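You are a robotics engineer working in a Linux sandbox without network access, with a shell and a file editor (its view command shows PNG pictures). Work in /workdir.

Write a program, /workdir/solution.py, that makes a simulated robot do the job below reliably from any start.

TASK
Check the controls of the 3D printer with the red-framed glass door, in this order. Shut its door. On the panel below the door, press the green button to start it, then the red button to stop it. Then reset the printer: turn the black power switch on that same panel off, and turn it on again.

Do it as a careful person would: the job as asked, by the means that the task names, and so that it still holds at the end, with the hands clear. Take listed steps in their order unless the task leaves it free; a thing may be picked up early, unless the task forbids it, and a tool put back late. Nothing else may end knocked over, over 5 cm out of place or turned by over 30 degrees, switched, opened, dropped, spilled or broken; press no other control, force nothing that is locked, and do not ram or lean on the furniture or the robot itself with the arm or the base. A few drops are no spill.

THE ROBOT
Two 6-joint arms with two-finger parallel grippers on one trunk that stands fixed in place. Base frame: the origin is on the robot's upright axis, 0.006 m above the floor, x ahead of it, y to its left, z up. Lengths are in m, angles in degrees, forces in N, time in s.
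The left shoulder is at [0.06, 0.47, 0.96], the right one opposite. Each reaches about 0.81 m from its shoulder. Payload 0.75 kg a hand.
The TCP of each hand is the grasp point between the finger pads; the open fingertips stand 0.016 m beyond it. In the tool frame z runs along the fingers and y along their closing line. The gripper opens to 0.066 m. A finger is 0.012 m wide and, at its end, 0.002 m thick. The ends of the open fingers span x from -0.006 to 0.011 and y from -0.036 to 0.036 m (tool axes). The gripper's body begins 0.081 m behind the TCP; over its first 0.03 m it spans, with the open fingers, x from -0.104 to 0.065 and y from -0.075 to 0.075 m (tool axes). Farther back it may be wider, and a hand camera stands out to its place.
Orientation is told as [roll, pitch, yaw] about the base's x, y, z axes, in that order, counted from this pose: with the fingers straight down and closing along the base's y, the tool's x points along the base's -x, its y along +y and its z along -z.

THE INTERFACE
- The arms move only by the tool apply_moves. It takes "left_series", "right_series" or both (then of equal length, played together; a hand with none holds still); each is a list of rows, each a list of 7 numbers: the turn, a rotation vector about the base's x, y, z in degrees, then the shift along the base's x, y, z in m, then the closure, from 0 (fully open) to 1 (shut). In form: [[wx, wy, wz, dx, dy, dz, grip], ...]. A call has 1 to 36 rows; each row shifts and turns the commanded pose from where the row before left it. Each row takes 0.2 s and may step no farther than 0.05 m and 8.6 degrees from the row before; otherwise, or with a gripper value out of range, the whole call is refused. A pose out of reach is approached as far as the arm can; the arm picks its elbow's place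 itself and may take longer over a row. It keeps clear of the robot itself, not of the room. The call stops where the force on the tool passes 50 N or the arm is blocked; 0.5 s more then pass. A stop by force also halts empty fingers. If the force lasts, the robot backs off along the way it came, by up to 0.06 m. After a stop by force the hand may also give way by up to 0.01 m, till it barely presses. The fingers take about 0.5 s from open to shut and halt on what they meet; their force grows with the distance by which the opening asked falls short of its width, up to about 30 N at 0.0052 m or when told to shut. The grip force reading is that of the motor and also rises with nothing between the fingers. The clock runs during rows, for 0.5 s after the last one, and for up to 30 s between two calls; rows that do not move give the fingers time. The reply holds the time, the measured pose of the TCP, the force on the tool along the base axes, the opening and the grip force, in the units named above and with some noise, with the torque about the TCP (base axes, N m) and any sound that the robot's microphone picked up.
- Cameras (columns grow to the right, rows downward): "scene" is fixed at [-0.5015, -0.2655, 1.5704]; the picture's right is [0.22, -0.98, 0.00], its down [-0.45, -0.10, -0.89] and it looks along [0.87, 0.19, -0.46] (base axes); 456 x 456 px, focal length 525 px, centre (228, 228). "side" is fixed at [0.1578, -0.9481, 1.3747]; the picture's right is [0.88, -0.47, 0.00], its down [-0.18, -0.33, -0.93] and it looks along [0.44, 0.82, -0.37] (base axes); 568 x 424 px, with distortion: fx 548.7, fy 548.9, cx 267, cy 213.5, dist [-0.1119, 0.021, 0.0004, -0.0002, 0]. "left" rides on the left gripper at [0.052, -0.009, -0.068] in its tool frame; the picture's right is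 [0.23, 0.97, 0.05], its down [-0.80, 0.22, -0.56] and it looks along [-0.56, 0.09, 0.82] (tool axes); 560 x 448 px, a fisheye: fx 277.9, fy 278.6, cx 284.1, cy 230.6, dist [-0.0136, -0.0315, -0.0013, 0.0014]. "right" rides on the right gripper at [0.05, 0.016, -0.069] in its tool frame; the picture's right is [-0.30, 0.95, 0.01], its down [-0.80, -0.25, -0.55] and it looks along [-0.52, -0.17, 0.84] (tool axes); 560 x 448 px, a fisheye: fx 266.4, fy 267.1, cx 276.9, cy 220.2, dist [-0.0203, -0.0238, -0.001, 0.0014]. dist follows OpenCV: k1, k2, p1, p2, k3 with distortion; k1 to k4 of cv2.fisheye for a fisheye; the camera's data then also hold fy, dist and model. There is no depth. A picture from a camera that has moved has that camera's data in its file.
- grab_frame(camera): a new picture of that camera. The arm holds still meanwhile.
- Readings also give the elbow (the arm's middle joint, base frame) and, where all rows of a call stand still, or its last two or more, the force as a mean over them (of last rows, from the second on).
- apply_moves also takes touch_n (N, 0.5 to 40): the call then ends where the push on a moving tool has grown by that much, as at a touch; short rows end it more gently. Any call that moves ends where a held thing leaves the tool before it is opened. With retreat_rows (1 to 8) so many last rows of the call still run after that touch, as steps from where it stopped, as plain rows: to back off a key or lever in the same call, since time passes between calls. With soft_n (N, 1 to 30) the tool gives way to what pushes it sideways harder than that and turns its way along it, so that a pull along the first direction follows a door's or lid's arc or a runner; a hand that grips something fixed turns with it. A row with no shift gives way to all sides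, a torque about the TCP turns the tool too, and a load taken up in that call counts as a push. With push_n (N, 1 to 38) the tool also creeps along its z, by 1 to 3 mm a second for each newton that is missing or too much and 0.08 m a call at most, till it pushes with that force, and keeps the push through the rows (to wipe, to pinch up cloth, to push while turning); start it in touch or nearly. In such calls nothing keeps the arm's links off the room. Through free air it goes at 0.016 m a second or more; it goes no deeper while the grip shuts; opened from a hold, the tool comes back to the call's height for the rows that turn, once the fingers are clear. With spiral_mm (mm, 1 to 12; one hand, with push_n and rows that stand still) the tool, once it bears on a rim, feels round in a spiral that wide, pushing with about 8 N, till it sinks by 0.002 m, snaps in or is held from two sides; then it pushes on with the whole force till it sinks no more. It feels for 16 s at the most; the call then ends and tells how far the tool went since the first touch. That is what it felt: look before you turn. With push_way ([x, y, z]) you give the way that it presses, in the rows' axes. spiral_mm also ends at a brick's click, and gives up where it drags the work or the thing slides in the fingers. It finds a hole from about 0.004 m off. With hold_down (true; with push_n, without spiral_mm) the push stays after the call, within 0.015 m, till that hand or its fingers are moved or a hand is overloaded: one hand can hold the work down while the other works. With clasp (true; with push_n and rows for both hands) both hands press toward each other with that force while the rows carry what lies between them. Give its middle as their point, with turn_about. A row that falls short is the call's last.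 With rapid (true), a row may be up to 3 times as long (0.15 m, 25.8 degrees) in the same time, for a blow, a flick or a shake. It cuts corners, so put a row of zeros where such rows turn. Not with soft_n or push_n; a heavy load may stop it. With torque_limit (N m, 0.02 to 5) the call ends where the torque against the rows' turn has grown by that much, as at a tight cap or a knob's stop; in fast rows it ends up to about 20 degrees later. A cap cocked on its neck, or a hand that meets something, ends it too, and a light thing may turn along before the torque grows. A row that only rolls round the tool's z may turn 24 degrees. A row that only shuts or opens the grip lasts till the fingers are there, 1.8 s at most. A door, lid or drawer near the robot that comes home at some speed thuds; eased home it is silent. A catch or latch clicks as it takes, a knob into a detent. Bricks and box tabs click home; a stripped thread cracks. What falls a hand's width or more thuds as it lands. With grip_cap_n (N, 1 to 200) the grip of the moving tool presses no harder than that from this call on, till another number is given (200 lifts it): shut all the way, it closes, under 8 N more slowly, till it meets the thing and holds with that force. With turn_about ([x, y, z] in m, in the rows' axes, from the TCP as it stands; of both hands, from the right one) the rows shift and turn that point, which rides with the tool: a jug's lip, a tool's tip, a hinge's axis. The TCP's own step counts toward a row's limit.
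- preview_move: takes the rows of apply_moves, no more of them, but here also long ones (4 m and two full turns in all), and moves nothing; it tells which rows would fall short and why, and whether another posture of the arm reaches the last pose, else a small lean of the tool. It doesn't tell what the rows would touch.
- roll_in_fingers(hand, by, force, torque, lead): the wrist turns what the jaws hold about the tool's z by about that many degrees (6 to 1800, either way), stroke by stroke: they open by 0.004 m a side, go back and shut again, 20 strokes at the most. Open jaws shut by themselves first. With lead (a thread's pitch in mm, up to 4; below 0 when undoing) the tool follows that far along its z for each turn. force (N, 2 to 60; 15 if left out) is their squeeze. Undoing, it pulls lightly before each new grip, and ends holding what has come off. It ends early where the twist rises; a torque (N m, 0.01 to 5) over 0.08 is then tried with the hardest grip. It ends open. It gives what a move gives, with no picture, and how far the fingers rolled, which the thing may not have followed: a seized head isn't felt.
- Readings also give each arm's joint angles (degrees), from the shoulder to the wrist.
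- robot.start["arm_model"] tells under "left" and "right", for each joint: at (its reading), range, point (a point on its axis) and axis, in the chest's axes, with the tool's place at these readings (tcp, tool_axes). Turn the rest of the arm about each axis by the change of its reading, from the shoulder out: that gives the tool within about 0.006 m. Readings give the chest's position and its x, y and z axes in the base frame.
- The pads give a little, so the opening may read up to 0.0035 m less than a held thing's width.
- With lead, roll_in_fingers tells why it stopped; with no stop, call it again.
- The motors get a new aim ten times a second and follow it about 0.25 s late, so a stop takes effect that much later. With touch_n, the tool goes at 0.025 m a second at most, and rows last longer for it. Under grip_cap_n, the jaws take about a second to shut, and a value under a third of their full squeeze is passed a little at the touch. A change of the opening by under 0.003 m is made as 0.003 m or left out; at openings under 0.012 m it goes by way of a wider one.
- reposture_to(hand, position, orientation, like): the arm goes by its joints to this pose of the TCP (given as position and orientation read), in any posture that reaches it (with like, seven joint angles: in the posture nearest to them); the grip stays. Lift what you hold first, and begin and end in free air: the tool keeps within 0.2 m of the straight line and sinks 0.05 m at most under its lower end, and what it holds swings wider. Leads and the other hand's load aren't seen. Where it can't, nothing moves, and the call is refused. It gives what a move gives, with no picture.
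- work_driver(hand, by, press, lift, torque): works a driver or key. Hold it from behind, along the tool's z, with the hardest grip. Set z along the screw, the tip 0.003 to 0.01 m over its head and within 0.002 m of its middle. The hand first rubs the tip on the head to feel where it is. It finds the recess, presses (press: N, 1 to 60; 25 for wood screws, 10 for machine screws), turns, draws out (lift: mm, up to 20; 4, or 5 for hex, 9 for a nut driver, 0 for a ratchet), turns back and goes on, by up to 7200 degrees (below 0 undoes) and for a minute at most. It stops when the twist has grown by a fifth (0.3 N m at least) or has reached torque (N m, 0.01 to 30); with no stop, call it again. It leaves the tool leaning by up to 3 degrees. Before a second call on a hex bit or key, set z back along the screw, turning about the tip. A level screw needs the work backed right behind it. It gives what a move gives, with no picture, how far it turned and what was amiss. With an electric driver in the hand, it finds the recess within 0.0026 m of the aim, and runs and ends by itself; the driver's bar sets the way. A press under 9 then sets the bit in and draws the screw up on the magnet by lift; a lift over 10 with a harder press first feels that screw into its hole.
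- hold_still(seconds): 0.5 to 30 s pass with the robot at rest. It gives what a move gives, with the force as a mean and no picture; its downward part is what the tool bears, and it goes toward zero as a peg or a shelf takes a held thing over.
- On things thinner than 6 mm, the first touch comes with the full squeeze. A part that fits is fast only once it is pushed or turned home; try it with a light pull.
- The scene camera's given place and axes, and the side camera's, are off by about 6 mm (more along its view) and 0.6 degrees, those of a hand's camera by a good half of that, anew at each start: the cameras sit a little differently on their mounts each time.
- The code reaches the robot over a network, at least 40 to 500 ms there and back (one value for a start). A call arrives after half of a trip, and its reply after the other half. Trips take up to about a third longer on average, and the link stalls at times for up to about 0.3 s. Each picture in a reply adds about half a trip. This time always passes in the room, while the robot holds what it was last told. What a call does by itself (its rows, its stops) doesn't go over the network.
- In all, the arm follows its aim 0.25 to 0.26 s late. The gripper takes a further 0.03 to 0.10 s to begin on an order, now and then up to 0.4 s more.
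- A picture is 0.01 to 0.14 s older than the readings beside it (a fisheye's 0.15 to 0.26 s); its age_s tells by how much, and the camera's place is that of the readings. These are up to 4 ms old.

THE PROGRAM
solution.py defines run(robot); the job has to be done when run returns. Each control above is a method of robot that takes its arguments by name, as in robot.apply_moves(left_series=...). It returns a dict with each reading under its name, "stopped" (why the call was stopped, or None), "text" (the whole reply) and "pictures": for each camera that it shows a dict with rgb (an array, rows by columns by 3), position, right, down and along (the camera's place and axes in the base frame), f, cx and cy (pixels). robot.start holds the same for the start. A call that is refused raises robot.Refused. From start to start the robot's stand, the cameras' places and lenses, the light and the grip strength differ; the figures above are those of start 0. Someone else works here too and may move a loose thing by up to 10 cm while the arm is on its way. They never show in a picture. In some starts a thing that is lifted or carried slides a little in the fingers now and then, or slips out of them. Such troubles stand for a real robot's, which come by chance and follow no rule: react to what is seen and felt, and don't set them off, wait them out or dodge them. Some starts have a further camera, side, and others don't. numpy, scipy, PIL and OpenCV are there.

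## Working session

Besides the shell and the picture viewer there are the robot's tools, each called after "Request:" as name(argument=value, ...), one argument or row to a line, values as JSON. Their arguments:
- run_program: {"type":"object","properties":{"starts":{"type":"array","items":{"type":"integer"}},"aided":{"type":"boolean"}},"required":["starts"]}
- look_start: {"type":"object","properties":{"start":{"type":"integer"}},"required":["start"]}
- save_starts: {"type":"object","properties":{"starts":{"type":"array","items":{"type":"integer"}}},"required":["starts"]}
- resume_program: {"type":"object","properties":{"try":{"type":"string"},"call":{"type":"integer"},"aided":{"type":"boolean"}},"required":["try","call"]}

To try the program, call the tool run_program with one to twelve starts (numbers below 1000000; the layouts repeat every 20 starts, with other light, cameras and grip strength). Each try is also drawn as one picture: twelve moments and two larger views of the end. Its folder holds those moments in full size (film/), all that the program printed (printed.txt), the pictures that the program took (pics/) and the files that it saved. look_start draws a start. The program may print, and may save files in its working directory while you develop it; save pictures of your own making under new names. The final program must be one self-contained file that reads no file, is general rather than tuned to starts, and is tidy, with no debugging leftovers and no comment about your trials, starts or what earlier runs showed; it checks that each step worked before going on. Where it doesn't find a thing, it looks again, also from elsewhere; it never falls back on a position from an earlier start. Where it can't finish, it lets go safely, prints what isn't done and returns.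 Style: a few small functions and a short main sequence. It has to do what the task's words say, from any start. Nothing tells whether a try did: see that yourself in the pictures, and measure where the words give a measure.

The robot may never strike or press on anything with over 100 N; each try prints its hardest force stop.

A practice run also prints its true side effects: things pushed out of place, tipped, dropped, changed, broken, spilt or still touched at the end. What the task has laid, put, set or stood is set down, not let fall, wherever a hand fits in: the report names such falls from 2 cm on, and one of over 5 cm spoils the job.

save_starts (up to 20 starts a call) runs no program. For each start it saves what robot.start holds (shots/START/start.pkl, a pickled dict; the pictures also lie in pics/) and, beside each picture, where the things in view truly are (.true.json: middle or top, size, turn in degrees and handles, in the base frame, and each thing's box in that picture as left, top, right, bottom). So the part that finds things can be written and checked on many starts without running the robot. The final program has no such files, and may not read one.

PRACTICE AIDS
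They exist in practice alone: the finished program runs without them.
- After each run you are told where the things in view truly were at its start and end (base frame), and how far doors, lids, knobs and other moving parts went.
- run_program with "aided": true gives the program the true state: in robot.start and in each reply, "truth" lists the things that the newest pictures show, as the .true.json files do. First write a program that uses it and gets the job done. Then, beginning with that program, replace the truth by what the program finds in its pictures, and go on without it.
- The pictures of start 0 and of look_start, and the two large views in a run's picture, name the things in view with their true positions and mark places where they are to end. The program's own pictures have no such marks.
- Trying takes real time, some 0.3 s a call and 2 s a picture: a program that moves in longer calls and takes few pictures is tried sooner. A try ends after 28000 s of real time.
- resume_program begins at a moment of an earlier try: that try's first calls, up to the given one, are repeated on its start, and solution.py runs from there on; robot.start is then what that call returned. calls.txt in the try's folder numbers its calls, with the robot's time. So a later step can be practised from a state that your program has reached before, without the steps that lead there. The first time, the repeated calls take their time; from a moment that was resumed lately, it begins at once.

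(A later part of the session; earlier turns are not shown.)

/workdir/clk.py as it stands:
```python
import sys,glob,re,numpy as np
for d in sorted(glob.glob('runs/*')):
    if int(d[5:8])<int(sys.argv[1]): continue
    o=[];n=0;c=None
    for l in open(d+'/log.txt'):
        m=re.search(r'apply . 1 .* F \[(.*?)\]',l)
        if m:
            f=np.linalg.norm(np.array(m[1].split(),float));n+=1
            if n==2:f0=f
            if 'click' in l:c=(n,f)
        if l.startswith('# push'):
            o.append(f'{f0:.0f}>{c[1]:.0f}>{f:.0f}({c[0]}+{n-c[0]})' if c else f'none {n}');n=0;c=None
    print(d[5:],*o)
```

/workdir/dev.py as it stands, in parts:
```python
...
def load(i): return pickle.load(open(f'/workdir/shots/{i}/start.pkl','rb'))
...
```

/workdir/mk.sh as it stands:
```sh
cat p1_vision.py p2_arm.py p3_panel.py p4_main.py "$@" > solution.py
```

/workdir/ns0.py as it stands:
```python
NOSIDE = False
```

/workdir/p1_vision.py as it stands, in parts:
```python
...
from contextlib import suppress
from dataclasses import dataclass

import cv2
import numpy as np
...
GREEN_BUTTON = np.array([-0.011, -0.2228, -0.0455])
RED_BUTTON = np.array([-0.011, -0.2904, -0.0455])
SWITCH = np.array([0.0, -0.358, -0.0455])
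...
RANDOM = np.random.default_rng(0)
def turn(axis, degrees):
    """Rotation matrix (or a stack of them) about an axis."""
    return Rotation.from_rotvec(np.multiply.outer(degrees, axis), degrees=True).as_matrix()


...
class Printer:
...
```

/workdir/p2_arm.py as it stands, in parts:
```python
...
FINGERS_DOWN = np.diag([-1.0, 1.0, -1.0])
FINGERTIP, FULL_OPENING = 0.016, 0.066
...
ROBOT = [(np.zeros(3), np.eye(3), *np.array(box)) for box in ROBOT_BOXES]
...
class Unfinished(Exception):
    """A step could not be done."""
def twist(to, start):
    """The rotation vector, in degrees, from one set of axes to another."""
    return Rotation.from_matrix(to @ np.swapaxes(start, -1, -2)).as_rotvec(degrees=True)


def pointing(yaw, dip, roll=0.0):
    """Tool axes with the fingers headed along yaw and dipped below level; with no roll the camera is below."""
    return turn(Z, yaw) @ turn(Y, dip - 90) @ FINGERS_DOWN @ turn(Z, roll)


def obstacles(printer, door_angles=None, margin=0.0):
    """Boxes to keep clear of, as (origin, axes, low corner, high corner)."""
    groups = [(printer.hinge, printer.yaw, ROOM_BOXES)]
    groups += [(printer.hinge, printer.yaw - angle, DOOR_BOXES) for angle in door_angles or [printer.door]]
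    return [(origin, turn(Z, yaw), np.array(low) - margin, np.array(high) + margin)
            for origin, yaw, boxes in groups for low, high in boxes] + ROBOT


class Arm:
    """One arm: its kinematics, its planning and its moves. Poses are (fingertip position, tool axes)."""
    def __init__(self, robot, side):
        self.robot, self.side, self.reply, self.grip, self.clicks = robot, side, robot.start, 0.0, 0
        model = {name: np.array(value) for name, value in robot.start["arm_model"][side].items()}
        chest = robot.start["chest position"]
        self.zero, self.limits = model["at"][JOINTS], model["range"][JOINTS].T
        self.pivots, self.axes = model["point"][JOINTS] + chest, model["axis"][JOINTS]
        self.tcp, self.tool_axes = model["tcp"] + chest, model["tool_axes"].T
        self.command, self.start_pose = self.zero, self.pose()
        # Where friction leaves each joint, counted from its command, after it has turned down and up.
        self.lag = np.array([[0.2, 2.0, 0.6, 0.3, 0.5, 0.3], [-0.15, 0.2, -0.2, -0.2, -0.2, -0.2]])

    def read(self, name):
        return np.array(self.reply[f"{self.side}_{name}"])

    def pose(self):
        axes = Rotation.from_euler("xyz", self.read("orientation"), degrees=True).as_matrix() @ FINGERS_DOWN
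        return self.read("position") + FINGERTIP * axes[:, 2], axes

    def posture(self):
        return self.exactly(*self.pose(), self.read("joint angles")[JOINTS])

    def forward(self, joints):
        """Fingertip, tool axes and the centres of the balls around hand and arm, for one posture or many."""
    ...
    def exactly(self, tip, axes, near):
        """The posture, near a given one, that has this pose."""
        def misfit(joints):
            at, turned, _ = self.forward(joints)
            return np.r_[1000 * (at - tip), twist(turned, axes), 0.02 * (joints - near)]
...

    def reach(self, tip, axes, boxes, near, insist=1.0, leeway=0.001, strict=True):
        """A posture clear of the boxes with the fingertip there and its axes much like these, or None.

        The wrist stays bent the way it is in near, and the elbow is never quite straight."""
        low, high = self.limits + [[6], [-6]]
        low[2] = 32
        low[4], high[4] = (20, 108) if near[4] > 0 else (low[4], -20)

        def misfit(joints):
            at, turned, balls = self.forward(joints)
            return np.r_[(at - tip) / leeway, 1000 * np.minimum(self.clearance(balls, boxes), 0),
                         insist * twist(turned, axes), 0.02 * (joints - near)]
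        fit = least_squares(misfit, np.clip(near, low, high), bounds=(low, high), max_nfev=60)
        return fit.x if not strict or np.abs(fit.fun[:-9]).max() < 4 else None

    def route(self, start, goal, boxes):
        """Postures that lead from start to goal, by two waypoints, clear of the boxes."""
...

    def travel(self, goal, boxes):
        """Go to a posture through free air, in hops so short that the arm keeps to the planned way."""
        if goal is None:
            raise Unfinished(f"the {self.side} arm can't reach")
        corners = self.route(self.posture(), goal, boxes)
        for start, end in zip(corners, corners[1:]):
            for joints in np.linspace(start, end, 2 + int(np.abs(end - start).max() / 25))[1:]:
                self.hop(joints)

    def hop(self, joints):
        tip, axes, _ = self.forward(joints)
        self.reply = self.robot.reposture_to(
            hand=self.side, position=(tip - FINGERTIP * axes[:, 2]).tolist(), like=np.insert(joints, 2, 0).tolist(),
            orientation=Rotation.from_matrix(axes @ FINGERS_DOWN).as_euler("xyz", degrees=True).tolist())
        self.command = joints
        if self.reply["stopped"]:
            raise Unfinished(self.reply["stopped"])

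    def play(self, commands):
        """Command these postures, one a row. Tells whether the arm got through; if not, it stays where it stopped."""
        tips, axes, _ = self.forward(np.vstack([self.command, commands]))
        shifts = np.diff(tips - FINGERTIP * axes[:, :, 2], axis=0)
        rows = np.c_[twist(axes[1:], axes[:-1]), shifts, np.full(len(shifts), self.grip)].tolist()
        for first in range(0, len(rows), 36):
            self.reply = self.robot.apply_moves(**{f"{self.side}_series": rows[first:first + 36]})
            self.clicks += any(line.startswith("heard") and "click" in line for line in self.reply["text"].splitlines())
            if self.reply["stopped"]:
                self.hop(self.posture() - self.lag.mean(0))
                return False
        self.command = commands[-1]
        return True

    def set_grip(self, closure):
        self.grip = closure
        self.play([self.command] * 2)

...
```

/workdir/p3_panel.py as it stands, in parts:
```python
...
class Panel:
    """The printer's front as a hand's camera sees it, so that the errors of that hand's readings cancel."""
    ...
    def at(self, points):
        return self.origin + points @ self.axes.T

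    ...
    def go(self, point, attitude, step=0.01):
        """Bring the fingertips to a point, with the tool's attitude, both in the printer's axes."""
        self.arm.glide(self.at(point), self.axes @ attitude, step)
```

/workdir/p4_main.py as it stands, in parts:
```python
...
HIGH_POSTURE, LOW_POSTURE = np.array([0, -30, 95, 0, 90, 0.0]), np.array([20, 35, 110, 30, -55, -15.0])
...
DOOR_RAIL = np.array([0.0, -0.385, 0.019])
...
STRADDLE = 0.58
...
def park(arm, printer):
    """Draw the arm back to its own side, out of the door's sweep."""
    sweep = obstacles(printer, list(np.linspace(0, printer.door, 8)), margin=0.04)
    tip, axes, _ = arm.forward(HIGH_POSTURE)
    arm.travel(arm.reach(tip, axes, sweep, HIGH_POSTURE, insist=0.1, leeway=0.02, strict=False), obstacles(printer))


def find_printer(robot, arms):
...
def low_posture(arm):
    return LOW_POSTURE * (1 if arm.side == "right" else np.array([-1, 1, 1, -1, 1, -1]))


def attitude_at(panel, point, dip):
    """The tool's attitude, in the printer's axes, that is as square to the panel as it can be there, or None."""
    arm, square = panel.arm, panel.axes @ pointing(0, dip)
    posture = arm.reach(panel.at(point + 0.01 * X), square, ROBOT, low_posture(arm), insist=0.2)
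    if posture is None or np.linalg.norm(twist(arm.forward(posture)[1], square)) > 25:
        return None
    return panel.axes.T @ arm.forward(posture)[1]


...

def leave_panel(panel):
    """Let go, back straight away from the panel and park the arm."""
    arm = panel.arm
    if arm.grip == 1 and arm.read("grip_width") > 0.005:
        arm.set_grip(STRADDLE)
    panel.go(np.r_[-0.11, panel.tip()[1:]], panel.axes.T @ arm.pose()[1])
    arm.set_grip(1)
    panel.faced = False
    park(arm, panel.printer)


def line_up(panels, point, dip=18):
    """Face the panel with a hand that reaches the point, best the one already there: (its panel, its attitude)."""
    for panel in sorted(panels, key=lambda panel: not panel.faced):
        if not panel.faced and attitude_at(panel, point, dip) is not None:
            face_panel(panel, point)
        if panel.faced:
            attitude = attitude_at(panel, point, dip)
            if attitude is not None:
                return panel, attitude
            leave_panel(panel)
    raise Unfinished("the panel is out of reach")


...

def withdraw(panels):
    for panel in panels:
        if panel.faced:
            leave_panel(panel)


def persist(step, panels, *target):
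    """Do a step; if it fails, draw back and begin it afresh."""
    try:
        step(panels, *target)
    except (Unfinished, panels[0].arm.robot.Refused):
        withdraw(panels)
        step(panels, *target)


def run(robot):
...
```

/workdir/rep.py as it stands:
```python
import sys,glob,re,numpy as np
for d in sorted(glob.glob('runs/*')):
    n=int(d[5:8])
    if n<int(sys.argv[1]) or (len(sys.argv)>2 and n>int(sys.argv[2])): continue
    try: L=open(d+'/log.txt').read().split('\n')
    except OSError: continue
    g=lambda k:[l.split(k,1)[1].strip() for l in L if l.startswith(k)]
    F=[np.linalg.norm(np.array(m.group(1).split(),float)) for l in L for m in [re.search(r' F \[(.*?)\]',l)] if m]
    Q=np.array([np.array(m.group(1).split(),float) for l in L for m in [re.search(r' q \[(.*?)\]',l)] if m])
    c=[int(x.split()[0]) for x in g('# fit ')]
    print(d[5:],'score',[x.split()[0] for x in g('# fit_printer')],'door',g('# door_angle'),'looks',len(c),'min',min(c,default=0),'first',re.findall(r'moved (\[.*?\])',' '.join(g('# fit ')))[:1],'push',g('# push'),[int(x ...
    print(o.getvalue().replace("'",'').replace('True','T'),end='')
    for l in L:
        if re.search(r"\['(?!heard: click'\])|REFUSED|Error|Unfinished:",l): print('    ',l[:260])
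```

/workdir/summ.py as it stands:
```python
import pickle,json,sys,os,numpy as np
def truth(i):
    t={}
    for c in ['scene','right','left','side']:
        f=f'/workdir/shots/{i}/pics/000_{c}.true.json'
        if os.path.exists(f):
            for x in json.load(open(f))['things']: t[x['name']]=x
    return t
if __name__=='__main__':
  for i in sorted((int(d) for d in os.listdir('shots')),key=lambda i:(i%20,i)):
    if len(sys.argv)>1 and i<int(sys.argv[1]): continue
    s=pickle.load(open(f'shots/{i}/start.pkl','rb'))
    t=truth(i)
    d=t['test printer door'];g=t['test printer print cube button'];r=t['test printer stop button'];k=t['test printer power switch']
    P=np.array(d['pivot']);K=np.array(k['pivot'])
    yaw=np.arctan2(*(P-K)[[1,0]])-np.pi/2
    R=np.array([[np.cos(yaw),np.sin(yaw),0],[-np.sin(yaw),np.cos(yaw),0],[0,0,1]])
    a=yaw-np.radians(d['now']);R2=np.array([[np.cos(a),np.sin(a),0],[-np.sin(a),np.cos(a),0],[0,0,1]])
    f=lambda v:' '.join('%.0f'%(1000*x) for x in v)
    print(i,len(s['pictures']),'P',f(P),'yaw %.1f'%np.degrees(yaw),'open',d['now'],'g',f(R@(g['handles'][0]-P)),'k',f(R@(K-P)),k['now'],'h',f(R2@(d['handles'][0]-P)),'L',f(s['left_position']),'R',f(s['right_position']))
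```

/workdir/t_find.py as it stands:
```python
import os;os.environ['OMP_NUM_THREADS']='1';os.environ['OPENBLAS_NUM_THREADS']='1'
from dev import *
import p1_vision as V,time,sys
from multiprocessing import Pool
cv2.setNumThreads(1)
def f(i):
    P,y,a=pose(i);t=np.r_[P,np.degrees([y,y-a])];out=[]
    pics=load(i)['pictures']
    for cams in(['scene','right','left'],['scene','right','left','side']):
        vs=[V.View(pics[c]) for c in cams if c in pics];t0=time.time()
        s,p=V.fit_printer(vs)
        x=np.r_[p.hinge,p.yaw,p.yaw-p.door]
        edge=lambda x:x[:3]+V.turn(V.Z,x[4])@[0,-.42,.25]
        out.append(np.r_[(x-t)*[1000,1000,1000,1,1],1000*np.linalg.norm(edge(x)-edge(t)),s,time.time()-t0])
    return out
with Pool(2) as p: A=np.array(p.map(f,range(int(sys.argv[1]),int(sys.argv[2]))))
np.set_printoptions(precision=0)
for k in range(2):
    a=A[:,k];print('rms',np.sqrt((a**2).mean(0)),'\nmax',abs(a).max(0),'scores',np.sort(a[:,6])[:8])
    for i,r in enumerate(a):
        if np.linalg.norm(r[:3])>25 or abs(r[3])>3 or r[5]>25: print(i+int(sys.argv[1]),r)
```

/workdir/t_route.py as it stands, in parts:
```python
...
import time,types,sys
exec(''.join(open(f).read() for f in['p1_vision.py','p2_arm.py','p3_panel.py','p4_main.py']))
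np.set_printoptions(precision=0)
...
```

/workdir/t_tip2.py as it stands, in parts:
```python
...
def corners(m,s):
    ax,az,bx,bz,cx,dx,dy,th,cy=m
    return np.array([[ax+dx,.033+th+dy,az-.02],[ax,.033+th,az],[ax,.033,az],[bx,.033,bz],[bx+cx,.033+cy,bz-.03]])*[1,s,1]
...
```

```bash
cd /workdir && python3 - <<'E'
s=open('p2_arm.py').read()
s=s.replace("low[2] = 32","low[2] = 40")
a=s.index('    def travel'); b=s.index('    def play')
s=s[:a]+'''    def travel(self, goal, boxes):
        """Go to a posture through free air, in hops so short that the arm keeps to the planned way.

        With the arm stretched out, friction alone can trip the force stop; such a hop is finished in small parts."""
        if goal is None:
            raise Unfinished(f"the {self.side} arm can't reach")
        corners, self.parked = self.route(self.posture(), goal, boxes), False
        for start, end in zip(corners, corners[1:]):
            for joints in np.linspace(start, end, 2 + int(np.abs(end - start).max() / 25))[1:]:
                if not (self.hop(joints) or all(map(self.hop, np.linspace(self.posture(), joints, 9)[1:]))):
                    raise Unfinished(f"the {self.side} arm was stopped on its way")

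    def hop(self, joints):
        """Go straight to a posture by the joints. Tells whether the arm got there."""
        tip, axes, _ = self.forward(joints)
        self.reply = self.robot.reposture_to(
            hand=self.side, position=(tip - FINGERTIP * axes[:, 2]).tolist(), like=np.insert(joints, 2, 0).tolist(),
            orientation=Rotation.from_matrix(axes @ FINGERS_DOWN).as_euler("xyz", degrees=True).tolist())
        self.command = joints
        return not self.reply["stopped"]

'''+s[b:]
s=s.replace("self.command, self.start_pose = self.zero, self.pose()","self.command, self.start_pose, self.parked = self.zero, self.pose(), True")
open('p2_arm.py','w').write(s)
s=open('p4_main.py').read()
s=s.replace('''leeway=0.02, strict=False), obstacles(printer))
''','''leeway=0.02, strict=False), obstacles(printer))
    arm.parked = True
''')
a=s.index('def leave_panel'); b=s.index('def line_up')
s=s[:a]+'''def withdraw(panels):
    """Let go, back straight away from the panel and park the arms."""
    for panel in panels:
        arm = panel.arm
        if panel.faced:
            if arm.grip == 1 and arm.read("grip_width") > 0.005:
                arm.set_grip(STRADDLE)
            panel.go(np.r_[-0.11, panel.tip()[1:]], panel.axes.T @ arm.pose()[1])
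            arm.set_grip(1)
            panel.faced = False
        if not arm.parked:
            park(arm, panel.printer)


'''+s[b:]
s=s.replace("            leave_panel(panel)\n    raise","            withdraw([panel])\n    raise")
s=s.replace('''def withdraw(panels):
    for panel in panels:
        if panel.faced:
            leave_panel(panel)


''','')
open('p4_main.py','w').write(s)
E
grep -n leave_panel p4_main.py spy.py; python3 t_route.py "range(0,20,2)" > a.txt & python3 t_route.py "range(1,20,2)"; wait; cat a.txt; cat t_reach.py
```

```text
1 r 99/76/125 r64 L1.0 | l 93/61/61 r39 L1.1 | l 53/53/133 r37 L1.1 | r 125/45/45 r63 L1.3 | r 51/51/125 r64 L1.2 | r 125/66/67 r46 L1.1 | r 79/76/125 r46 L1.0 17s
3 r 163/151/151 r64 L1.0 | l 148/61/61 r65 L1.0 | l 53/53/181 r34 L1.1 | r 151/52/52 r64 L1.1 | r 51/51/151 r62 L1.1 | r 151/67/67 r32 L1.1 | r 79/75/151 r32 L1.1 18s
5 r 180/180/181 r64 L1.0 | l 148/61/61 r50 L1.1 | l 54/54/181 r39 L1.1 | r 181/46/46 r64 L1.2 | r 53/53/181 r64 L1.0 | r 181/67/67 r39 L1.1 | r 79/73/181 r39 L1.1 18s
7 r 155/155/163 r64 L1.0 | l 148/61/61 r66 L1.0 | l 53/53/182 r36 L1.1 | r 163/51/51 r64 L1.1 | r 51/51/163 r63 L1.1 | r 163/64/67 r31 L1.1 | r 79/72/163 r31 L1.1 18s
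9 r -14/-14/148 r41 L2.0 | r 148/16/16 r41 L1.4 | r 52/40/40 r44 L1.5 | r 40/40/67 r0 L1.2 | r 76/76/77 r0 L1.2 13s
11 r 133/82/91 r50 L1.0 | l 148/61/61 r48 L1.1 | l 53/53/181 r35 L1.1 | r 91/66/68 r35 L1.1 | r 95/81/91 r35 L1.1 13s
13 r 178/112/169 r63 L1.0 | l 130/61/61 r45 L1.1 | l 53/53/170 r36 L1.1 | r 169/53/53 r64 L1.1 | r 51/51/169 r64 L1.1 | r 169/67/67 r40 L1.1 | r 79/76/169 r40 L1.0 18s
15 r -17/-17/120 r55 L1.8 | r 120/46/46 r57 L1.2 | r 54/54/152 r64 L1.1 | r 152/67/67 r58 L1.0 | r 79/79/182 r58 L1.0 12s
17 r 188/137/145 r57 L1.0 | l 121/59/59 r33 L1.2 | l 54/54/182 r36 L1.1 | r 145/53/53 r64 L1.1 | r 51/51/145 r64 L1.1 | r 145/67/67 r35 L1.1 | r 79/75/145 r35 L1.1 17s
19 r 131/99/144 r64 L1.0 | l 148/61/61 r40 L1.1 | l 54/54/182 r35 L1.1 | r 144/54/54 r64 L1.1 | r 51/51/144 r64 L1.1 | r 144/65/67 r38 L1.1 | r 79/74/144 r38 L1.1 17s
0 r 152/152/181 r64 L1.1 | l 148/61/61 r71 L1.0 | l 53/53/181 r41 L1.1 | r 125/49/49 r64 L1.3 | r 55/55/181 r64 L1.0 | r 181/68/68 r48 L1.1 | r 79/72/181 r48 L1.0 18s
2 r 181/128/133 r64 L1.0 | l 148/61/61 r50 L1.1 | l 53/53/181 r37 L1.1 | r 133/46/46 r64 L1.1 | r 51/51/133 r64 L1.1 | r 133/67/67 r35 L1.1 | r 79/75/133 r35 L1.1 18s
4 r 38/38/150 r57 L1.4 | r 150/31/31 r54 L1.3 | r 52/52/129 r62 L1.1 | r 129/65/67 r45 L1.0 | r 79/79/173 r45 L1.0 13s
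6 r 108/76/117 r64 L1.0 | l 88/61/61 r40 L1.1 | l 54/54/128 r38 L1.1 | r 117/47/47 r64 L1.2 | r 51/51/117 r64 L1.1 | r 117/67/67 r39 L1.1 | r 79/76/117 r39 L1.0 18s
8 r 191/158/158 r50 L1.0 | l 103/44/44 r50 L1.2 | l 53/53/181 r35 L1.1 | r 158/55/55 r64 L1.1 | r 51/51/158 r49 L1.1 | r 158/61/67 r25 L1.1 | r 79/73/158 r25 L1.1 18s
10 r 160/160/181 r64 L1.0 | l 148/61/61 r71 L1.0 | l 54/54/181 r37 L1.1 | r 181/46/46 r64 L1.2 | r 52/52/181 r64 L1.0 | r 181/67/67 r39 L1.1 | r 79/72/181 r39 L1.1 17s
12 r 77/76/113 r64 L1.0 | l 148/61/61 r48 L1.1 | l 53/53/182 r38 L1.1 | r 113/44/44 r64 L1.3 | r 51/51/113 r64 L1.1 | r 113/67/67 r45 L1.1 | r 79/76/113 r45 L1.0 18s
14 r 124/124/173 r55 L1.1 | r 173/26/26 r52 L1.3 | r 54/54/148 r64 L1.1 | r 148/65/67 r46 L1.0 | r 79/77/181 r46 L1.0 12s
16 r 32/32/63 r60 L1.5 | r 63/34/34 r48 L1.4 | r 51/51/60 r59 L1.4 | r 60/60/67 r50 L1.0 | r 79/49/49 r50 L1.0 13s
18 r 140/109/147 r64 L1.0 | l 148/61/61 r35 L1.1 | l 52/52/181 r37 L1.1 | r 147/52/52 r64 L1.1 | r 50/50/147 r64 L1.1 | r 147/67/67 r38 L1.1 | r 79/74/147 r38 L1.1 17s
import os;os.environ['OMP_NUM_THREADS']='1';os.environ['OPENBLAS_NUM_THREADS']='1'
from dev import load,pose
import time,types
exec(''.join(open(f).read() for f in['p1_vision.py','p2_arm.py','p3_panel.py','p4_main.py']))
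I=lambda a:np.round(a).astype(int)
for i in range(20):
    rb=types.SimpleNamespace(start=load(i));P,y,a=pose(i);y=np.degrees(y);out=[i,I(P*1000),round(y)]
    for s,m in(('right',1),('left',-1)):
        arm=Arm(rb,s);near=LOW_POSTURE*[m,1,1,m,1,m]
        if i==0: print(arm.limits)
        p=P+turn(Z,y)@(GREEN_BUTTON+.01*X)
        if np.linalg.norm(p-arm.pivots[1])>.85: continue
        q=arm.reach(p,pointing(y,18),ROBOT,near,insist=.2,strict=False);t,ax,_=arm.forward(q)
        out+=['|',s[0],I(1000*np.linalg.norm(p-arm.pivots[1])),I(q),I(np.linalg.norm(t-p)*1000),I(twist(ax,pointing(y,18)))]
    print(' '.join(' '.join(map(str,out)).split()))
for i in(8,28,48,9,29,49): P,y,a=pose(i);print(i,P,np.degrees([y,a]))
```

```bash
cd /workdir && cat > t_reach.py <<'E'
import os;os.environ['OMP_NUM_THREADS']='1';os.environ['OPENBLAS_NUM_THREADS']='1'
from dev import load,pose
import time,types,sys
exec(''.join(open(f).read() for f in['p1_vision.py','p2_arm.py','p3_panel.py','p4_main.py']))
for i in eval(sys.argv[1]):
    rb=types.SimpleNamespace(start=load(i));P,y,a=pose(i);y=np.degrees(y);out=[i]
    for nm,pt,dip in(('door',DOOR_RAIL,18),('G',GREEN_BUTTON,18),('R',RED_BUTTON,18),('S',SWITCH-.02*X,5)):
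        out+=['|',nm]
        for s in('right','left'):
            r=[]
            for k in range(20):
                pn=Panel(Arm(rb,s),Printer(P+RANDOM.normal(0,.014,3),y+RANDOM.normal(0,2),0));at=attitude_at(pn,pt,dip)
                r.append(np.nan if at is None else np.linalg.norm(twist(at,pointing(0,dip))))
            n=np.isfinite(r).sum()
            out+=[f'{s[0]}{n}'+(f'({np.nanmedian(r):.0f},{np.nanmax(r):.0f})' if n else '')]
            if n==20:break
    print(*out)
E
python3 t_reach.py "range(0,20,2)" > a.txt & python3 t_reach.py "range(1,20,2)"; wait; cat a.txt
```

```text
1 | door r20(1,1) | G r20(2,2) | R r20(1,2) | S r20(0,1)
3 | door r20(2,3) | G r19(16,24) l20(7,13) | R r20(3,4) | S r20(1,1)
5 | door r20(2,4) | G r20(3,4) | R r20(2,3) | S r20(0,1)
7 | door r20(2,4) | G r19(14,22) l19(10,22) | R r20(3,7) | S r20(1,1)
9 | door r20(1,1) | G r20(1,1) | R r20(1,1) | S r20(0,2)
11 | door r20(2,3) | G r20(15,25) | R r20(3,4) | S r20(1,2)
13 | door r20(2,2) | G r20(3,4) | R r20(2,2) | S r20(1,1)
15 | door r20(1,1) | G r20(1,1) | R r20(1,1) | S r20(0,0)
17 | door r20(2,3) | G r20(7,22) | R r20(3,3) | S r20(1,1)
19 | door r20(2,2) | G r20(4,13) | R r20(2,3) | S r20(1,1)
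0 | door r20(1,3) | G r20(1,1) | R r20(0,1) | S r20(1,1)
2 | door r20(2,3) | G r20(9,17) | R r20(3,5) | S r20(1,1)
4 | door r20(1,1) | G r20(1,1) | R r20(1,1) | S r20(0,0)
6 | door r20(1,1) | G r20(2,2) | R r20(1,2) | S r20(1,1)
8 | door r20(4,5) | G r2(19,21) l20(7,18) | R r18(9,22) l4(18,19) | S r20(2,5)
10 | door r20(2,3) | G r20(3,3) | R r20(2,3) | S r20(0,1)
12 | door r20(1,2) | G r20(2,2) | R r20(2,2) | S r20(1,1)
14 | door r20(1,1) | G r20(1,1) | R r20(1,1) | S r20(0,1)
16 | door r20(1,1) | G r20(1,1) | R r20(1,1) | S r20(0,1)
18 | door r20(2,2) | G r20(4,14) | R r20(2,3) | S r20(1,1)
```

```bash
cd /workdir && python3 - <<'E'
s=open('p2_arm.py').read()
s=s.replace("insist=1.0, leeway=0.001, strict=True):","insist, leeway=0.001, strict=True, least_bend=40):").replace("low[2] = 40","low[2] = least_bend")
open('p2_arm.py','w').write(s)
s=open('p4_main.py').read()
s=s.replace("panel.at(point + 0.01 * X), square, ROBOT, low_posture(arm), insist=0.2)","panel.at(point + 0.01 * X), square, ROBOT, low_posture(arm), insist=0.2, least_bend=32)")
open('p4_main.py','w').write(s)
E
sed -i 's/range(20):$/range(20):/' t_reach.py; python3 t_reach.py "[3,7,8,8,8,7,7]"
```

```text
3 | door r20(3,3) | G r19(14,23) l20(6,20) | R r20(3,5) | S r20(1,1)
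7 | door r20(2,3) | G r19(12,25) l20(10,23) | R r20(3,5) | S r20(1,1)
8 | door r20(3,5) | G r2(17,20) l20(6,22) | R r18(8,21) l5(22,25) | S r20(1,4)
8 | door r20(4,5) | G r2(19,21) l20(7,18) | R r18(9,22) l4(18,19) | S r20(2,5)
8 | door r20(3,5) | G r3(20,23) l20(9,25) | R r17(7,17) l4(24,25) | S r20(1,8)
7 | door r20(2,3) | G r16(12,22) l20(7,18) | R r20(3,3) | S r20(1,1)
7 | door r20(2,3) | G r18(13,20) l20(7,19) | R r20(3,3) | S r20(1,1)
```

```bash
cd /workdir && cat > t_reach2.py <<'E'
import os;os.environ['OMP_NUM_THREADS']='1';os.environ['OPENBLAS_NUM_THREADS']='1'
from dev import load,pose
import time,types,sys
exec(''.join(open(f).read() for f in['p1_vision.py','p2_arm.py','p3_panel.py','p4_main.py']))
I=lambda a:np.round(a).astype(int)
rb=types.SimpleNamespace(start=load(8));P,y,a=pose(8);y=np.degrees(y)
arm=Arm(rb,'right');print(arm.limits)
for extra in(0,3):
  arm.limits[1,1]+=extra
  for d in(0,.01,.02,.03,.04,.05):
    p=P+turn(Z,y)@(RED_BUTTON+.01*X)+d*np.array([.75,.6,-.3]);sq=pointing(y,18)
    q=arm.reach(p,sq,ROBOT,LOW_POSTURE,insist=.2,strict=False,least_bend=32);t,ax,_=arm.forward(q)
    print(d,I(q),I(np.linalg.norm(t-p)*1000),I(twist(ax,sq)))
E
python3 t_reach2.py; grep -h "^# fit " runs/01[156]_start{8,28,7,27,3}/log.txt 2>/dev/null | head -0; grep -h attitude_at runs/016_start28/log.txt runs/011_start8/log.txt | tr '\n' ' '
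```

```text
[[-175. -104.    2. -175. -105. -175.]
 [ 175.   70.  178.  175.  126.  175.]]
0 [ 45  64  47  86 -30 -72] 0 [ 3 -1  7]
0.01 [ 43  64  47  83 -23 -70] 0 [ 5  0 13]
0.02 [ 40  64  53  35 -20 -25] 6 [ 8 -6 22]
0.03 [ 38  64  54  15 -20  -7] 16 [ 9 -7 26]
0.04 [ 38  64  54   9 -20  -2] 26 [ 9 -7 28]
0.05 [ 37  64  54   7 -20   1] 36 [10 -7 28]
0 [ 46  67  42  90 -36 -77] 0 [ 2 -3  3]
0.01 [ 44  67  42  88 -29 -75] 0 [ 3 -2  8]
0.02 [ 42  67  42  84 -21 -73] 0 [ 5 -1 14]
0.03 [ 39  67  49  30 -20 -21] 8 [ 8 -8 23]
0.04 [ 38  67  50  14 -20  -6] 17 [ 9 -9 27]
0.05 [ 38  67  50   9 -20  -2] 27 [10 -9 28]
# attitude_at [ 1 15 2] # attitude_at [ 1 16 2] # attitude_at None # attitude_at [-2 15 -6] # attitude_at [-2 16 -7] # attitude_at None # attitude_at [ 1 16 5] # attitude_at [ 1 17 5] # attitude_at [0 5 1] # attitude_at [0 5 1] # attitude_at [ 1 15 2] # attitude_at [ 1 16 2] # attitude_at [ 1 16 2] # attitude_at None # attitude_at [-2 15 -5] # attitude_at [-2 16 -7] # attitude_at [-2 16 -7] # attitude_at None # attitude_at [ 1 16 5] # attitude_at [ 1 16 5] # attitude_at [ 1 16 5] # attitude_at [ 1 16 2] # attitude_at [0 5 1] # attitude_at [ 1 16 2] # attitude_at [0 5 1] 
```

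```bash
cd /workdir && python3 - <<'E'
s=open('p2_arm.py').read()
a=s.index('    def reach'); b=s.index('        def misfit(joints):\n            at, turned, balls')
s=s[:a]+'''    def reach(self, tip, axes, boxes, near, insist, leeway=0.001, strict=True, spare=6):
        """A posture clear of the boxes with the fingertip there and its axes much like these, or None.

        It keeps spare degrees off the joints' limits and off a straight elbow; the wrist bends as it does in near."""
        low, high = self.limits.copy()
        low[2] = 34
        low[4], high[4] = (14, 114) if near[4] > 0 else (low[4], -14)
        low, high = low + spare, high - spare

'''+s[b:]
open('p2_arm.py','w').write(s)
s=open('p4_main.py').read()
s=s.replace("insist=0.2, least_bend=32)","insist=0.2, spare=spare)").replace("def attitude_at(panel, point, dip):","def attitude_at(panel, point, dip, spare):")
s=s.replace('''    for panel in sorted(panels, key=lambda panel: not panel.faced):
        if not panel.faced and attitude_at(panel, point, dip) is''','''    for spare, panel in product((6, 2), sorted(panels, key=lambda panel: not panel.faced)):
        if not panel.faced and attitude_at(panel, point, dip, spare) is''').replace("attitude = attitude_at(panel, point, dip)","attitude = attitude_at(panel, point, dip, spare)")
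open('p4_main.py','w').write(s)
s=open('p1_vision.py').read()
s=s.replace("from dataclasses import dataclass\n","from dataclasses import dataclass\nfrom itertools import product\n")
open('p1_vision.py','w').write(s)
E
sh mk.sh spy.py ns0.py; python3 -c "import solution"; awk 'length>120{print FILENAME": "FNR}' p[1-4]_[vapm]*.py; (timeout 570 python3 t_find.py 40 60)
```

```text
rms [  7.   7.   8.   1.   1.  13. 122.   9.] 
max [ 16.  12.  19.   1.   2.  27. 175.  10.] scores [ 79.  86.  88.  96. 106. 111. 111. 114.]
50 [-16.  12. -14.   0.  -0.  27. 116.   9.]
rms [  4.   4.   6.   0.   0.   8. 191.  13.] 
max [  9.  10.  17.   1.   1.  17. 253.  15.] scores [134. 139. 157. 167. 169. 174. 178. 184.]
```

Request:
run_program(
  starts=[38],
)

```text
start 38: the program ran to its end; ended at 283 s after 163 calls; force stops 1, the hardest at 50 N; side effects: none; picture: runs/017_start38/film.png
truly, at the start (base frame, m): test printer door middle [0.383, 0.213, 1.102], turned to 84.1 degrees (shut 0.0, open 110.0); test printer print cube button middle [0.585, 0.011, 0.875], slid to -0.0 (shut 0.0, open 0.004); test printer stop button middle [0.582, -0.057, 0.875], slid to -0.0 (shut 0.0, open 0.004); test printer power switch middle [0.57, -0.124, 0.875], turned to 90.0 degrees (shut 0.0, open 90.0)
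truly, at the end (base frame, m): test printer door middle [0.598, 0.014, 1.102], turned to 0.0 degrees (shut 0.0, open 110.0); test printer print cube button middle [0.585, 0.011, 0.875], slid to -0.0 (shut 0.0, open 0.004); test printer stop button middle [0.582, -0.057, 0.875], slid to -0.0 (shut 0.0, open 0.004); test printer power switch middle [0.57, -0.124, 0.875], turned to 90.0 degrees (shut 0.0, open 90.0)
truly, parts that move: test printer door turns from 0 (shut) to 110 (open) degrees: 84.1 at the start, 0 to 84.1 on the way, 0 at the end; test printer print cube button slides from 0 (shut) to 4 (open) mm: -0 at the start, -0 to 4 on the way, -0 at the end; test printer stop button slides from 0 (shut) to 4 (open) mm: -0 at the start, -0 to 4 on the way, -0 at the end; test printer power switch turns from 0 (shut) to 90 (open) degrees: 90 at the start, -0 to 90 on the way, 90 at the end; test printer print head slides from 0 (shut) to 260 (open) mm: 0 at the start, 0 to 0 on the way, 0 at the end
```

```bash
cd /workdir && python3 rep.py 17; python3 clk.py 17; grep -B5 -A4 stopped runs/017_start38/log.txt | cut -c1-120
```

```text
017_start38 score [226, 255] door [20.8, 4.7] looks 15 min 99 first [[ 2.9 -14.8 2.7]] push [T [ 1 0 -2], T [ 1 1 -1], T [ 1 3 -2]] [] sw [45, -45, -45, 45] Fmax 40 elb 119.0
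     15 repos l 0 t 66 p [ 414.9 -107.2 1178.5] q [ 61 32 43 -12 41 12] F [-10 18 -10] M [-10 0 -1] w 0.0 ['stopped (left hand): the force on the tool passed its limit at 50 N (the readings are from after the stop); the commanded pose is now the measured one']
017_start38 17>18>24(13+4) 26>28>40(10+2) 19>23>32(12+4)
11 apply l 30 t 59 p [ 468.9 -122.7 1173.9] q [ 57 38 40 -14 25 15] F [0 7 4] M [47 14 30] w 0.0
12 apply l 8 t 61 p [ 434.7 -113.8 1166.3] q [ 59 35 40 -11 40 12] F [ 17 -22 12] M [-14 -38 4] w 0.0
13 pic scene
14 pic side
# door_angle 20.8
15 repos l 0 t 66 p [ 414.9 -107.2 1178.5] q [ 61 32 43 -12 41 12] F [-10 18 -10] M [-10 0 -1] w 0.0 ['stopped (left han
16 repos l 0 t 67 p [ 410.6 -113.8 1166.9] q [ 61 33 43 -11 41 11] F [ 16 -29 11] M [ -3 -12 2] w 0.0
17 repos l 0 t 68 p [ 398. -111.1 1190.5] q [ 62 30 43 -11 41 11] F [ 14 -27 11] M [-15 -15 -1] w 0.0
18 repos l 0 t 69 p [ 385.7 -108.2 1210.5] q [ 63 28 44 -11 41 11] F [ 6 -12 -1] M [-25 -15 -3] w 0.0
19 repos l 0 t 70 p [ 373.8 -103.3 1234.1] q [ 64 26 44 -11 41 11] F [ 8 -14 5] M [ 2 -7 4] w 0.0
```

```bash
cd /workdir && timeout 575 python3 t_find.py 0 40
```

```text
rms [  6.   8.   6.   1.   1.  12. 124.  10.] 
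max [ 16.  17.  15.   2.   2.  29. 158.  12.] scores [ 84. 101. 104. 105. 107. 108. 110. 111.]
23 [  2. -17.   7.  -0.   2.  29. 122.  10.]
30 [  2. -17.  15.  -1.   1.  27. 101.  10.]
rms [  4.   5.   5.   0.   0.   8. 192.  14.] 
max [  9.  12.  13.   1.   1.  14. 232.  15.] scores [135. 153. 167. 168. 169. 170. 171. 171.]
```

```bash
cd /workdir && python3 - <<'E'
s=open('p2_arm.py').read()
s=s.replace('''            for joints in np.linspace(start, end, 2 + int(np.abs(end - start).max() / 25))[1:]:
''','''            longest = 25 if min(start[2], end[2]) > 55 else 8
            for joints in np.linspace(start, end, 2 + int(np.abs(end - start).max() / longest))[1:]:
''').replace("With the arm stretched out, friction alone can trip the force stop; such a hop is finished in small parts.","A stretched arm's friction can trip the force stop, so its hops are shorter and a stopped hop is split up.")
open('p2_arm.py','w').write(s)
E
sh mk.sh spy.py ns0.py; python3 -c "import solution"
```

```text
(no output)
```

Request:
run_program(
  starts=[42,43,45,46,47,48,49,50,54,58],
)

```text
start 42: the program ran to its end; ended at 278 s after 156 calls; force stops 0; side effects: none; picture: runs/018_start42/film.png
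truly, at the start (base frame, m): test printer door middle [0.444, 0.197, 1.103], turned to 84.5 degrees (shut 0.0, open 110.0); test printer print cube button middle [0.631, -0.021, 0.876], slid to -0.0 (shut 0.0, open 0.004); test printer stop button middle [0.623, -0.089, 0.876], slid to -0.0 (shut 0.0, open 0.004); test printer power switch middle [0.606, -0.155, 0.876], turned to 90.0 degrees (shut 0.0, open 90.0)
truly, at the end (base frame, m): test printer door middle [0.644, -0.019, 1.103], turned to 0.0 degrees (shut 0.0, open 110.0); test printer print cube button middle [0.631, -0.021, 0.876], slid to -0.0 (shut 0.0, open 0.004); test printer stop button middle [0.623, -0.089, 0.876], slid to -0.0 (shut 0.0, open 0.004); test printer power switch middle [0.606, -0.155, 0.876], turned to 90.0 degrees (shut 0.0, open 90.0)
truly, parts that move: test printer door turns from 0 (shut) to 110 (open) degrees: 84.5 at the start, 0 to 84.5 on the way, 0 at the end; test printer print cube button slides from 0 (shut) to 4 (open) mm: -0 at the start, -0 to 4 on the way, -0 at the end; test printer stop button slides from 0 (shut) to 4 (open) mm: -0 at the start, -0 to 4 on the way, -0 at the end; test printer power switch turns from 0 (shut) to 90 (open) degrees: 90 at the start, -0 to 90 on the way, 90 at the end; test printer print head slides from 0 (shut) to 260 (open) mm: 0 at the start, 0 to 0 on the way, 0 at the end

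start 43: the program ran to its end; ended at 246 s after 163 calls; force stops 0; side effects: none; picture: runs/018_start43/film.png
truly, at the start (base frame, m): test printer door middle [0.444, 0.147, 1.098], turned to 66.7 degrees (shut 0.0, open 110.0); test printer print cube button middle [0.633, 0.013, 0.871], slid to -0.0 (shut 0.0, open 0.004); test printer stop button middle [0.632, -0.055, 0.871], slid to -0.0 (shut 0.0, open 0.004); test printer power switch middle [0.621, -0.122, 0.871], turned to 90.0 degrees (shut 0.0, open 90.0)
truly, at the end (base frame, m): test printer door middle [0.646, 0.017, 1.098], turned to 0.0 degrees (shut 0.0, open 110.0); test printer print cube button middle [0.633, 0.013, 0.871], slid to -0.0 (shut 0.0, open 0.004); test printer stop button middle [0.632, -0.055, 0.871], slid to -0.0 (shut 0.0, open 0.004); test printer power switch middle [0.621, -0.122, 0.871], turned to 90.0 degrees (shut 0.0, open 90.0)
truly, parts that move: test printer door turns from 0 (shut) to 110 (open) degrees: 66.7 at the start, 0 to 66.7 on the way, 0 at the end; test printer print cube button slides from 0 (shut) to 4 (open) mm: -0 at the start, -0 to 4 on the way, -0 at the end; test printer stop button slides from 0 (shut) to 4 (open) mm: -0 at the start, -0 to 4 on the way, -0 at the end; test printer power switch turns from 0 (shut) to 90 (open) degrees: 90 at the start, -0 to 90 on the way, 90 at the end; test printer print head slides from 0 (shut) to 260 (open) mm: 0 at the start, 0 to 0 on the way, 0 at the end

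start 45: the program ran to its end; ended at 251 s after 156 calls; force stops 0; side effects: none; picture: runs/018_start45/film.png
truly, at the start (base frame, m): test printer door middle [0.42, 0.17, 1.104], turned to 97.5 degrees (shut 0.0, open 110.0); test printer print cube button middle [0.654, -0.053, 0.877], slid to -0.0 (shut 0.0, open 0.004); test printer stop button middle [0.66, -0.121, 0.877], slid to -0.0 (shut 0.0, open 0.004); test printer power switch middle [0.658, -0.189, 0.877], turned to 90.0 degrees (shut 0.0, open 90.0)
truly, at the end (base frame, m): test printer door middle [0.667, -0.048, 1.104], turned to -0.0 degrees (shut 0.0, open 110.0); test printer print cube button middle [0.654, -0.053, 0.877], slid to -0.0 (shut 0.0, open 0.004); test printer stop button middle [0.66, -0.121, 0.877], slid to -0.0 (shut 0.0, open 0.004); test printer power switch middle [0.658, -0.189, 0.877], turned to 90.0 degrees (shut 0.0, open 90.0)
truly, parts that move: test printer door turns from 0 (shut) to 110 (open) degrees: 97.5 at the start, -0 to 97.5 on the way, -0 at the end; test printer print cube button slides from 0 (shut) to 4 (open) mm: -0 at the start, -0 to 4 on the way, -0 at the end; test printer stop button slides from 0 (shut) to 4 (open) mm: -0 at the start, -0 to 4 on the way, -0 at the end; test printer power switch turns from 0 (shut) to 90 (open) degrees: 90 at the start, -0 to 90 on the way, 90 at the end; test printer print head slides from 0 (shut) to 260 (open) mm: 0 at the start, 0 to 0 on the way, 0 at the end

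start 46: the program ran to its end; ended at 298 s after 161 calls; force stops 0; side effects: none; picture: runs/018_start46/film.png
truly, at the start (base frame, m): test printer door middle [0.308, 0.158, 1.087], turned to 86.5 degrees (shut 0.0, open 110.0); test printer print cube button middle [0.518, -0.047, 0.86], slid to -0.0 (shut 0.0, open 0.004); test printer stop button middle [0.517, -0.114, 0.86], slid to -0.0 (shut 0.0, open 0.004); test printer power switch middle [0.507, -0.182, 0.86], turned to 90.0 degrees (shut 0.0, open 90.0)
truly, at the end (base frame, m): test printer door middle [0.531, -0.043, 1.087], turned to -0.0 degrees (shut 0.0, open 110.0); test printer print cube button middle [0.518, -0.047, 0.86], slid to -0.0 (shut 0.0, open 0.004); test printer stop button middle [0.517, -0.114, 0.86], slid to -0.0 (shut 0.0, open 0.004); test printer power switch middle [0.507, -0.182, 0.86], turned to 90.0 degrees (shut 0.0, open 90.0)
truly, parts that move: test printer door turns from 0 (shut) to 110 (open) degrees: 86.5 at the start, 0 to 86.5 on the way, -0 at the end; test printer print cube button slides from 0 (shut) to 4 (open) mm: -0 at the start, -0 to 4 on the way, -0 at the end; test printer stop button slides from 0 (shut) to 4 (open) mm: -0 at the start, -0 to 4 on the way, -0 at the end; test printer power switch turns from 0 (shut) to 90 (open) degrees: 90 at the start, -0 to 90 on the way, 90 at the end; test printer print head slides from 0 (shut) to 260 (open) mm: 0 at the start, 0 to 0 on the way, 0 at the end

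start 47: the program ran to its end; ended at 253 s after 153 calls; force stops 0; side effects: none; picture: runs/018_start47/film.png
truly, at the start (base frame, m): test printer door middle [0.438, 0.139, 1.09], turned to 66.8 degrees (shut 0.0, open 110.0); test printer print cube button middle [0.631, 0.011, 0.862], slid to -0.0 (shut 0.0, open 0.004); test printer stop button middle [0.632, -0.057, 0.862], slid to -0.0 (shut 0.0, open 0.004); test printer power switch middle [0.623, -0.125, 0.862], turned to 90.0 degrees (shut 0.0, open 90.0)
truly, at the end (base frame, m): test printer door middle [0.644, 0.015, 1.09], turned to -0.0 degrees (shut 0.0, open 110.0); test printer print cube button middle [0.631, 0.011, 0.862], slid to -0.0 (shut 0.0, open 0.004); test printer stop button middle [0.632, -0.057, 0.862], slid to -0.0 (shut 0.0, open 0.004); test printer power switch middle [0.623, -0.125, 0.862], turned to 90.0 degrees (shut 0.0, open 90.0)
truly, parts that move: test printer door turns from 0 (shut) to 110 (open) degrees: 66.8 at the start, -0 to 66.8 on the way, -0 at the end; test printer print cube button slides from 0 (shut) to 4 (open) mm: -0 at the start, -0 to 4 on the way, -0 at the end; test printer stop button slides from 0 (shut) to 4 (open) mm: -0 at the start, -0 to 4 on the way, -0 at the end; test printer power switch turns from 0 (shut) to 90 (open) degrees: 90 at the start, -0 to 90 on the way, 90 at the end; test printer print head slides from 0 (shut) to 260 (open) mm: 0 at the start, 0 to 0 on the way, 0 at the end

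start 48: the program ran to its end; ended at 352 s after 235 calls; force stops 0; side effects: none; picture: runs/018_start48/film.png
truly, at the start (base frame, m): test printer door middle [0.431, 0.314, 1.095], turned to 108.1 degrees (shut 0.0, open 110.0); test printer print cube button middle [0.659, 0.049, 0.868], slid to -0.0 (shut 0.0, open 0.004); test printer stop button middle [0.665, -0.018, 0.868], slid to -0.0 (shut 0.0, open 0.004); test printer power switch middle [0.662, -0.086, 0.868], turned to 90.0 degrees (shut 0.0, open 90.0)
truly, at the end (base frame, m): test printer door middle [0.672, 0.054, 1.095], turned to 0.0 degrees (shut 0.0, open 110.0); test printer print cube button middle [0.659, 0.049, 0.868], slid to -0.0 (shut 0.0, open 0.004); test printer stop button middle [0.665, -0.018, 0.868], slid to -0.0 (shut 0.0, open 0.004); test printer power switch middle [0.662, -0.086, 0.868], turned to 90.0 degrees (shut 0.0, open 90.0)
truly, parts that move: test printer door turns from 0 (shut) to 110 (open) degrees: 108.1 at the start, 0 to 108.1 on the way, 0 at the end; test printer print cube button slides from 0 (shut) to 4 (open) mm: -0 at the start, -0 to 4 on the way, -0 at the end; test printer stop button slides from 0 (shut) to 4 (open) mm: -0 at the start, -0 to 4 on the way, -0 at the end; test printer power switch turns from 0 (shut) to 90 (open) degrees: 90 at the start, -0 to 90 on the way, 90 at the end; test printer print head slides from 0 (shut) to 260 (open) mm: 0 at the start, 0 to 0 on the way, 0 at the end

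start 49: the program ran to its end; ended at 243 s after 156 calls; force stops 0; side effects: none; picture: runs/018_start49/film.png
truly, at the start (base frame, m): test printer door middle [0.475, -0.299, 1.101], turned to 60.3 degrees (shut 0.0, open 110.0); test printer print cube button middle [0.503, -0.508, 0.874], slid to -0.0 (shut 0.0, open 0.004); test printer stop button middle [0.45, -0.55, 0.874], slid to -0.0 (shut 0.0, open 0.004); test printer power switch middle [0.391, -0.585, 0.874], turned to 90.0 degrees (shut 0.0, open 90.0)
truly, at the end (base frame, m): test printer door middle [0.514, -0.515, 1.101], turned to -0.0 degrees (shut 0.0, open 110.0); test printer print cube button middle [0.503, -0.508, 0.874], slid to -0.0 (shut 0.0, open 0.004); test printer stop button middle [0.45, -0.55, 0.874], slid to -0.0 (shut 0.0, open 0.004); test printer power switch middle [0.391, -0.585, 0.874], turned to 90.0 degrees (shut 0.0, open 90.0); build plate middle [0.632, -0.659, 0.97], turned 38.0 degrees; test printer print head middle [0.738, -0.568, 1.101], slid to 0.0 (shut 0.0, open 0.26)
truly, parts that move: test printer door turns from 0 (shut) to 110 (open) degrees: 60.3 at the start, 0 to 60.3 on the way, -0 at the end; test printer print cube button slides from 0 (shut) to 4 (open) mm: -0 at the start, -0 to 4 on the way, -0 at the end; test printer stop button slides from 0 (shut) to 4 (open) mm: -0 at the start, -0 to 4 on the way, -0 at the end; test printer power switch turns from 0 (shut) to 90 (open) degrees: 90 at the start, -0 to 90 on the way, 90 at the end; test printer print head slides from 0 (shut) to 260 (open) mm: 0 at the start, 0 to 0 on the way, 0 at the end

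start 50: the program ran to its end; ended at 286 s after 144 calls; force stops 0; side effects: none; picture: runs/018_start50/film.png
truly, at the start (base frame, m): test printer door middle [0.479, 0.046, 1.091], turned to 73.5 degrees (shut 0.0, open 110.0); test printer print cube button middle [0.676, -0.113, 0.864], slid to -0.0 (shut 0.0, open 0.004); test printer stop button middle [0.674, -0.181, 0.864], slid to -0.0 (shut 0.0, open 0.004); test printer power switch middle [0.664, -0.248, 0.864], turned to 90.0 degrees (shut 0.0, open 90.0)
truly, at the end (base frame, m): test printer door middle [0.69, -0.11, 1.091], turned to 0.0 degrees (shut 0.0, open 110.0); test printer print cube button middle [0.676, -0.113, 0.864], slid to -0.0 (shut 0.0, open 0.004); test printer stop button middle [0.674, -0.181, 0.864], slid to -0.0 (shut 0.0, open 0.004); test printer power switch middle [0.664, -0.248, 0.864], turned to 90.0 degrees (shut 0.0, open 90.0)
truly, parts that move: test printer door turns from 0 (shut) to 110 (open) degrees: 73.5 at the start, 0 to 73.5 on the way, 0 at the end; test printer print cube button slides from 0 (shut) to 4 (open) mm: -0 at the start, -0 to 4 on the way, -0 at the end; test printer stop button slides from 0 (shut) to 4 (open) mm: -0 at the start, -0 to 4 on the way, -0 at the end; test printer power switch turns from 0 (shut) to 90 (open) degrees: 90 at the start, -0 to 90 on the way, 90 at the end; test printer print head slides from 0 (shut) to 260 (open) mm: 0 at the start, 0 to 0 on the way, 0 at the end

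start 54: the program ran to its end; ended at 223 s after 134 calls; force stops 0; side effects: none; picture: runs/018_start54/film.png
truly, at the start (base frame, m): test printer door middle [0.525, -0.3, 1.105], turned to 71.3 degrees (shut 0.0, open 110.0); test printer print cube button middle [0.589, -0.539, 0.878], slid to -0.0 (shut 0.0, open 0.004); test printer stop button middle [0.547, -0.591, 0.878], slid to -0.0 (shut 0.0, open 0.004); test printer power switch middle [0.498, -0.639, 0.878], turned to 90.0 degrees (shut 0.0, open 90.0)
truly, at the end (base frame, m): test printer door middle [0.602, -0.544, 1.105], turned to 0.0 degrees (shut 0.0, open 110.0); test printer print cube button middle [0.589, -0.539, 0.878], slid to -0.0 (shut 0.0, open 0.004); test printer stop button middle [0.547, -0.591, 0.878], slid to -0.0 (shut 0.0, open 0.004); test printer power switch middle [0.498, -0.639, 0.878], turned to 90.0 degrees (shut 0.0, open 90.0)
truly, parts that move: test printer door turns from 0 (shut) to 110 (open) degrees: 71.3 at the start, 0 to 71.3 on the way, 0 at the end; test printer print cube button slides from 0 (shut) to 4 (open) mm: -0 at the start, -0 to 4 on the way, -0 at the end; test printer stop button slides from 0 (shut) to 4 (open) mm: -0 at the start, -0 to 4 on the way, -0 at the end; test printer power switch turns from 0 (shut) to 90 (open) degrees: 90 at the start, -0 to 90 on the way, 90 at the end; test printer print head slides from 0 (shut) to 260 (open) mm: 0 at the start, 0 to 0 on the way, 0 at the end

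start 58: the program ran to its end; ended at 254 s after 167 calls; force stops 1, the hardest at 50 N; side effects: none; picture: runs/018_start58/film.png
truly, at the start (base frame, m): test printer door middle [0.383, 0.213, 1.102], turned to 84.1 degrees (shut 0.0, open 110.0); test printer print cube button middle [0.585, 0.011, 0.875], slid to -0.0 (shut 0.0, open 0.004); test printer stop button middle [0.582, -0.057, 0.875], slid to -0.0 (shut 0.0, open 0.004); test printer power switch middle [0.57, -0.124, 0.875], turned to 90.0 degrees (shut 0.0, open 90.0)
truly, at the end (base frame, m): test printer door middle [0.598, 0.014, 1.102], turned to 0.0 degrees (shut 0.0, open 110.0); test printer print cube button middle [0.585, 0.011, 0.875], slid to -0.0 (shut 0.0, open 0.004); test printer stop button middle [0.582, -0.057, 0.875], slid to -0.0 (shut 0.0, open 0.004); test printer power switch middle [0.57, -0.124, 0.875], turned to 90.0 degrees (shut 0.0, open 90.0)
truly, parts that move: test printer door turns from 0 (shut) to 110 (open) degrees: 84.1 at the start, 0 to 84.1 on the way, 0 at the end; test printer print cube button slides from 0 (shut) to 4 (open) mm: -0 at the start, -0 to 4 on the way, -0 at the end; test printer stop button slides from 0 (shut) to 4 (open) mm: -0 at the start, -0 to 4 on the way, -0 at the end; test printer power switch turns from 0 (shut) to 90 (open) degrees: 90 at the start, -0 to 90 on the way, 90 at the end; test printer print head slides from 0 (shut) to 260 (open) mm: 0 at the start, 0 to 0 on the way, 0 at the end
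```

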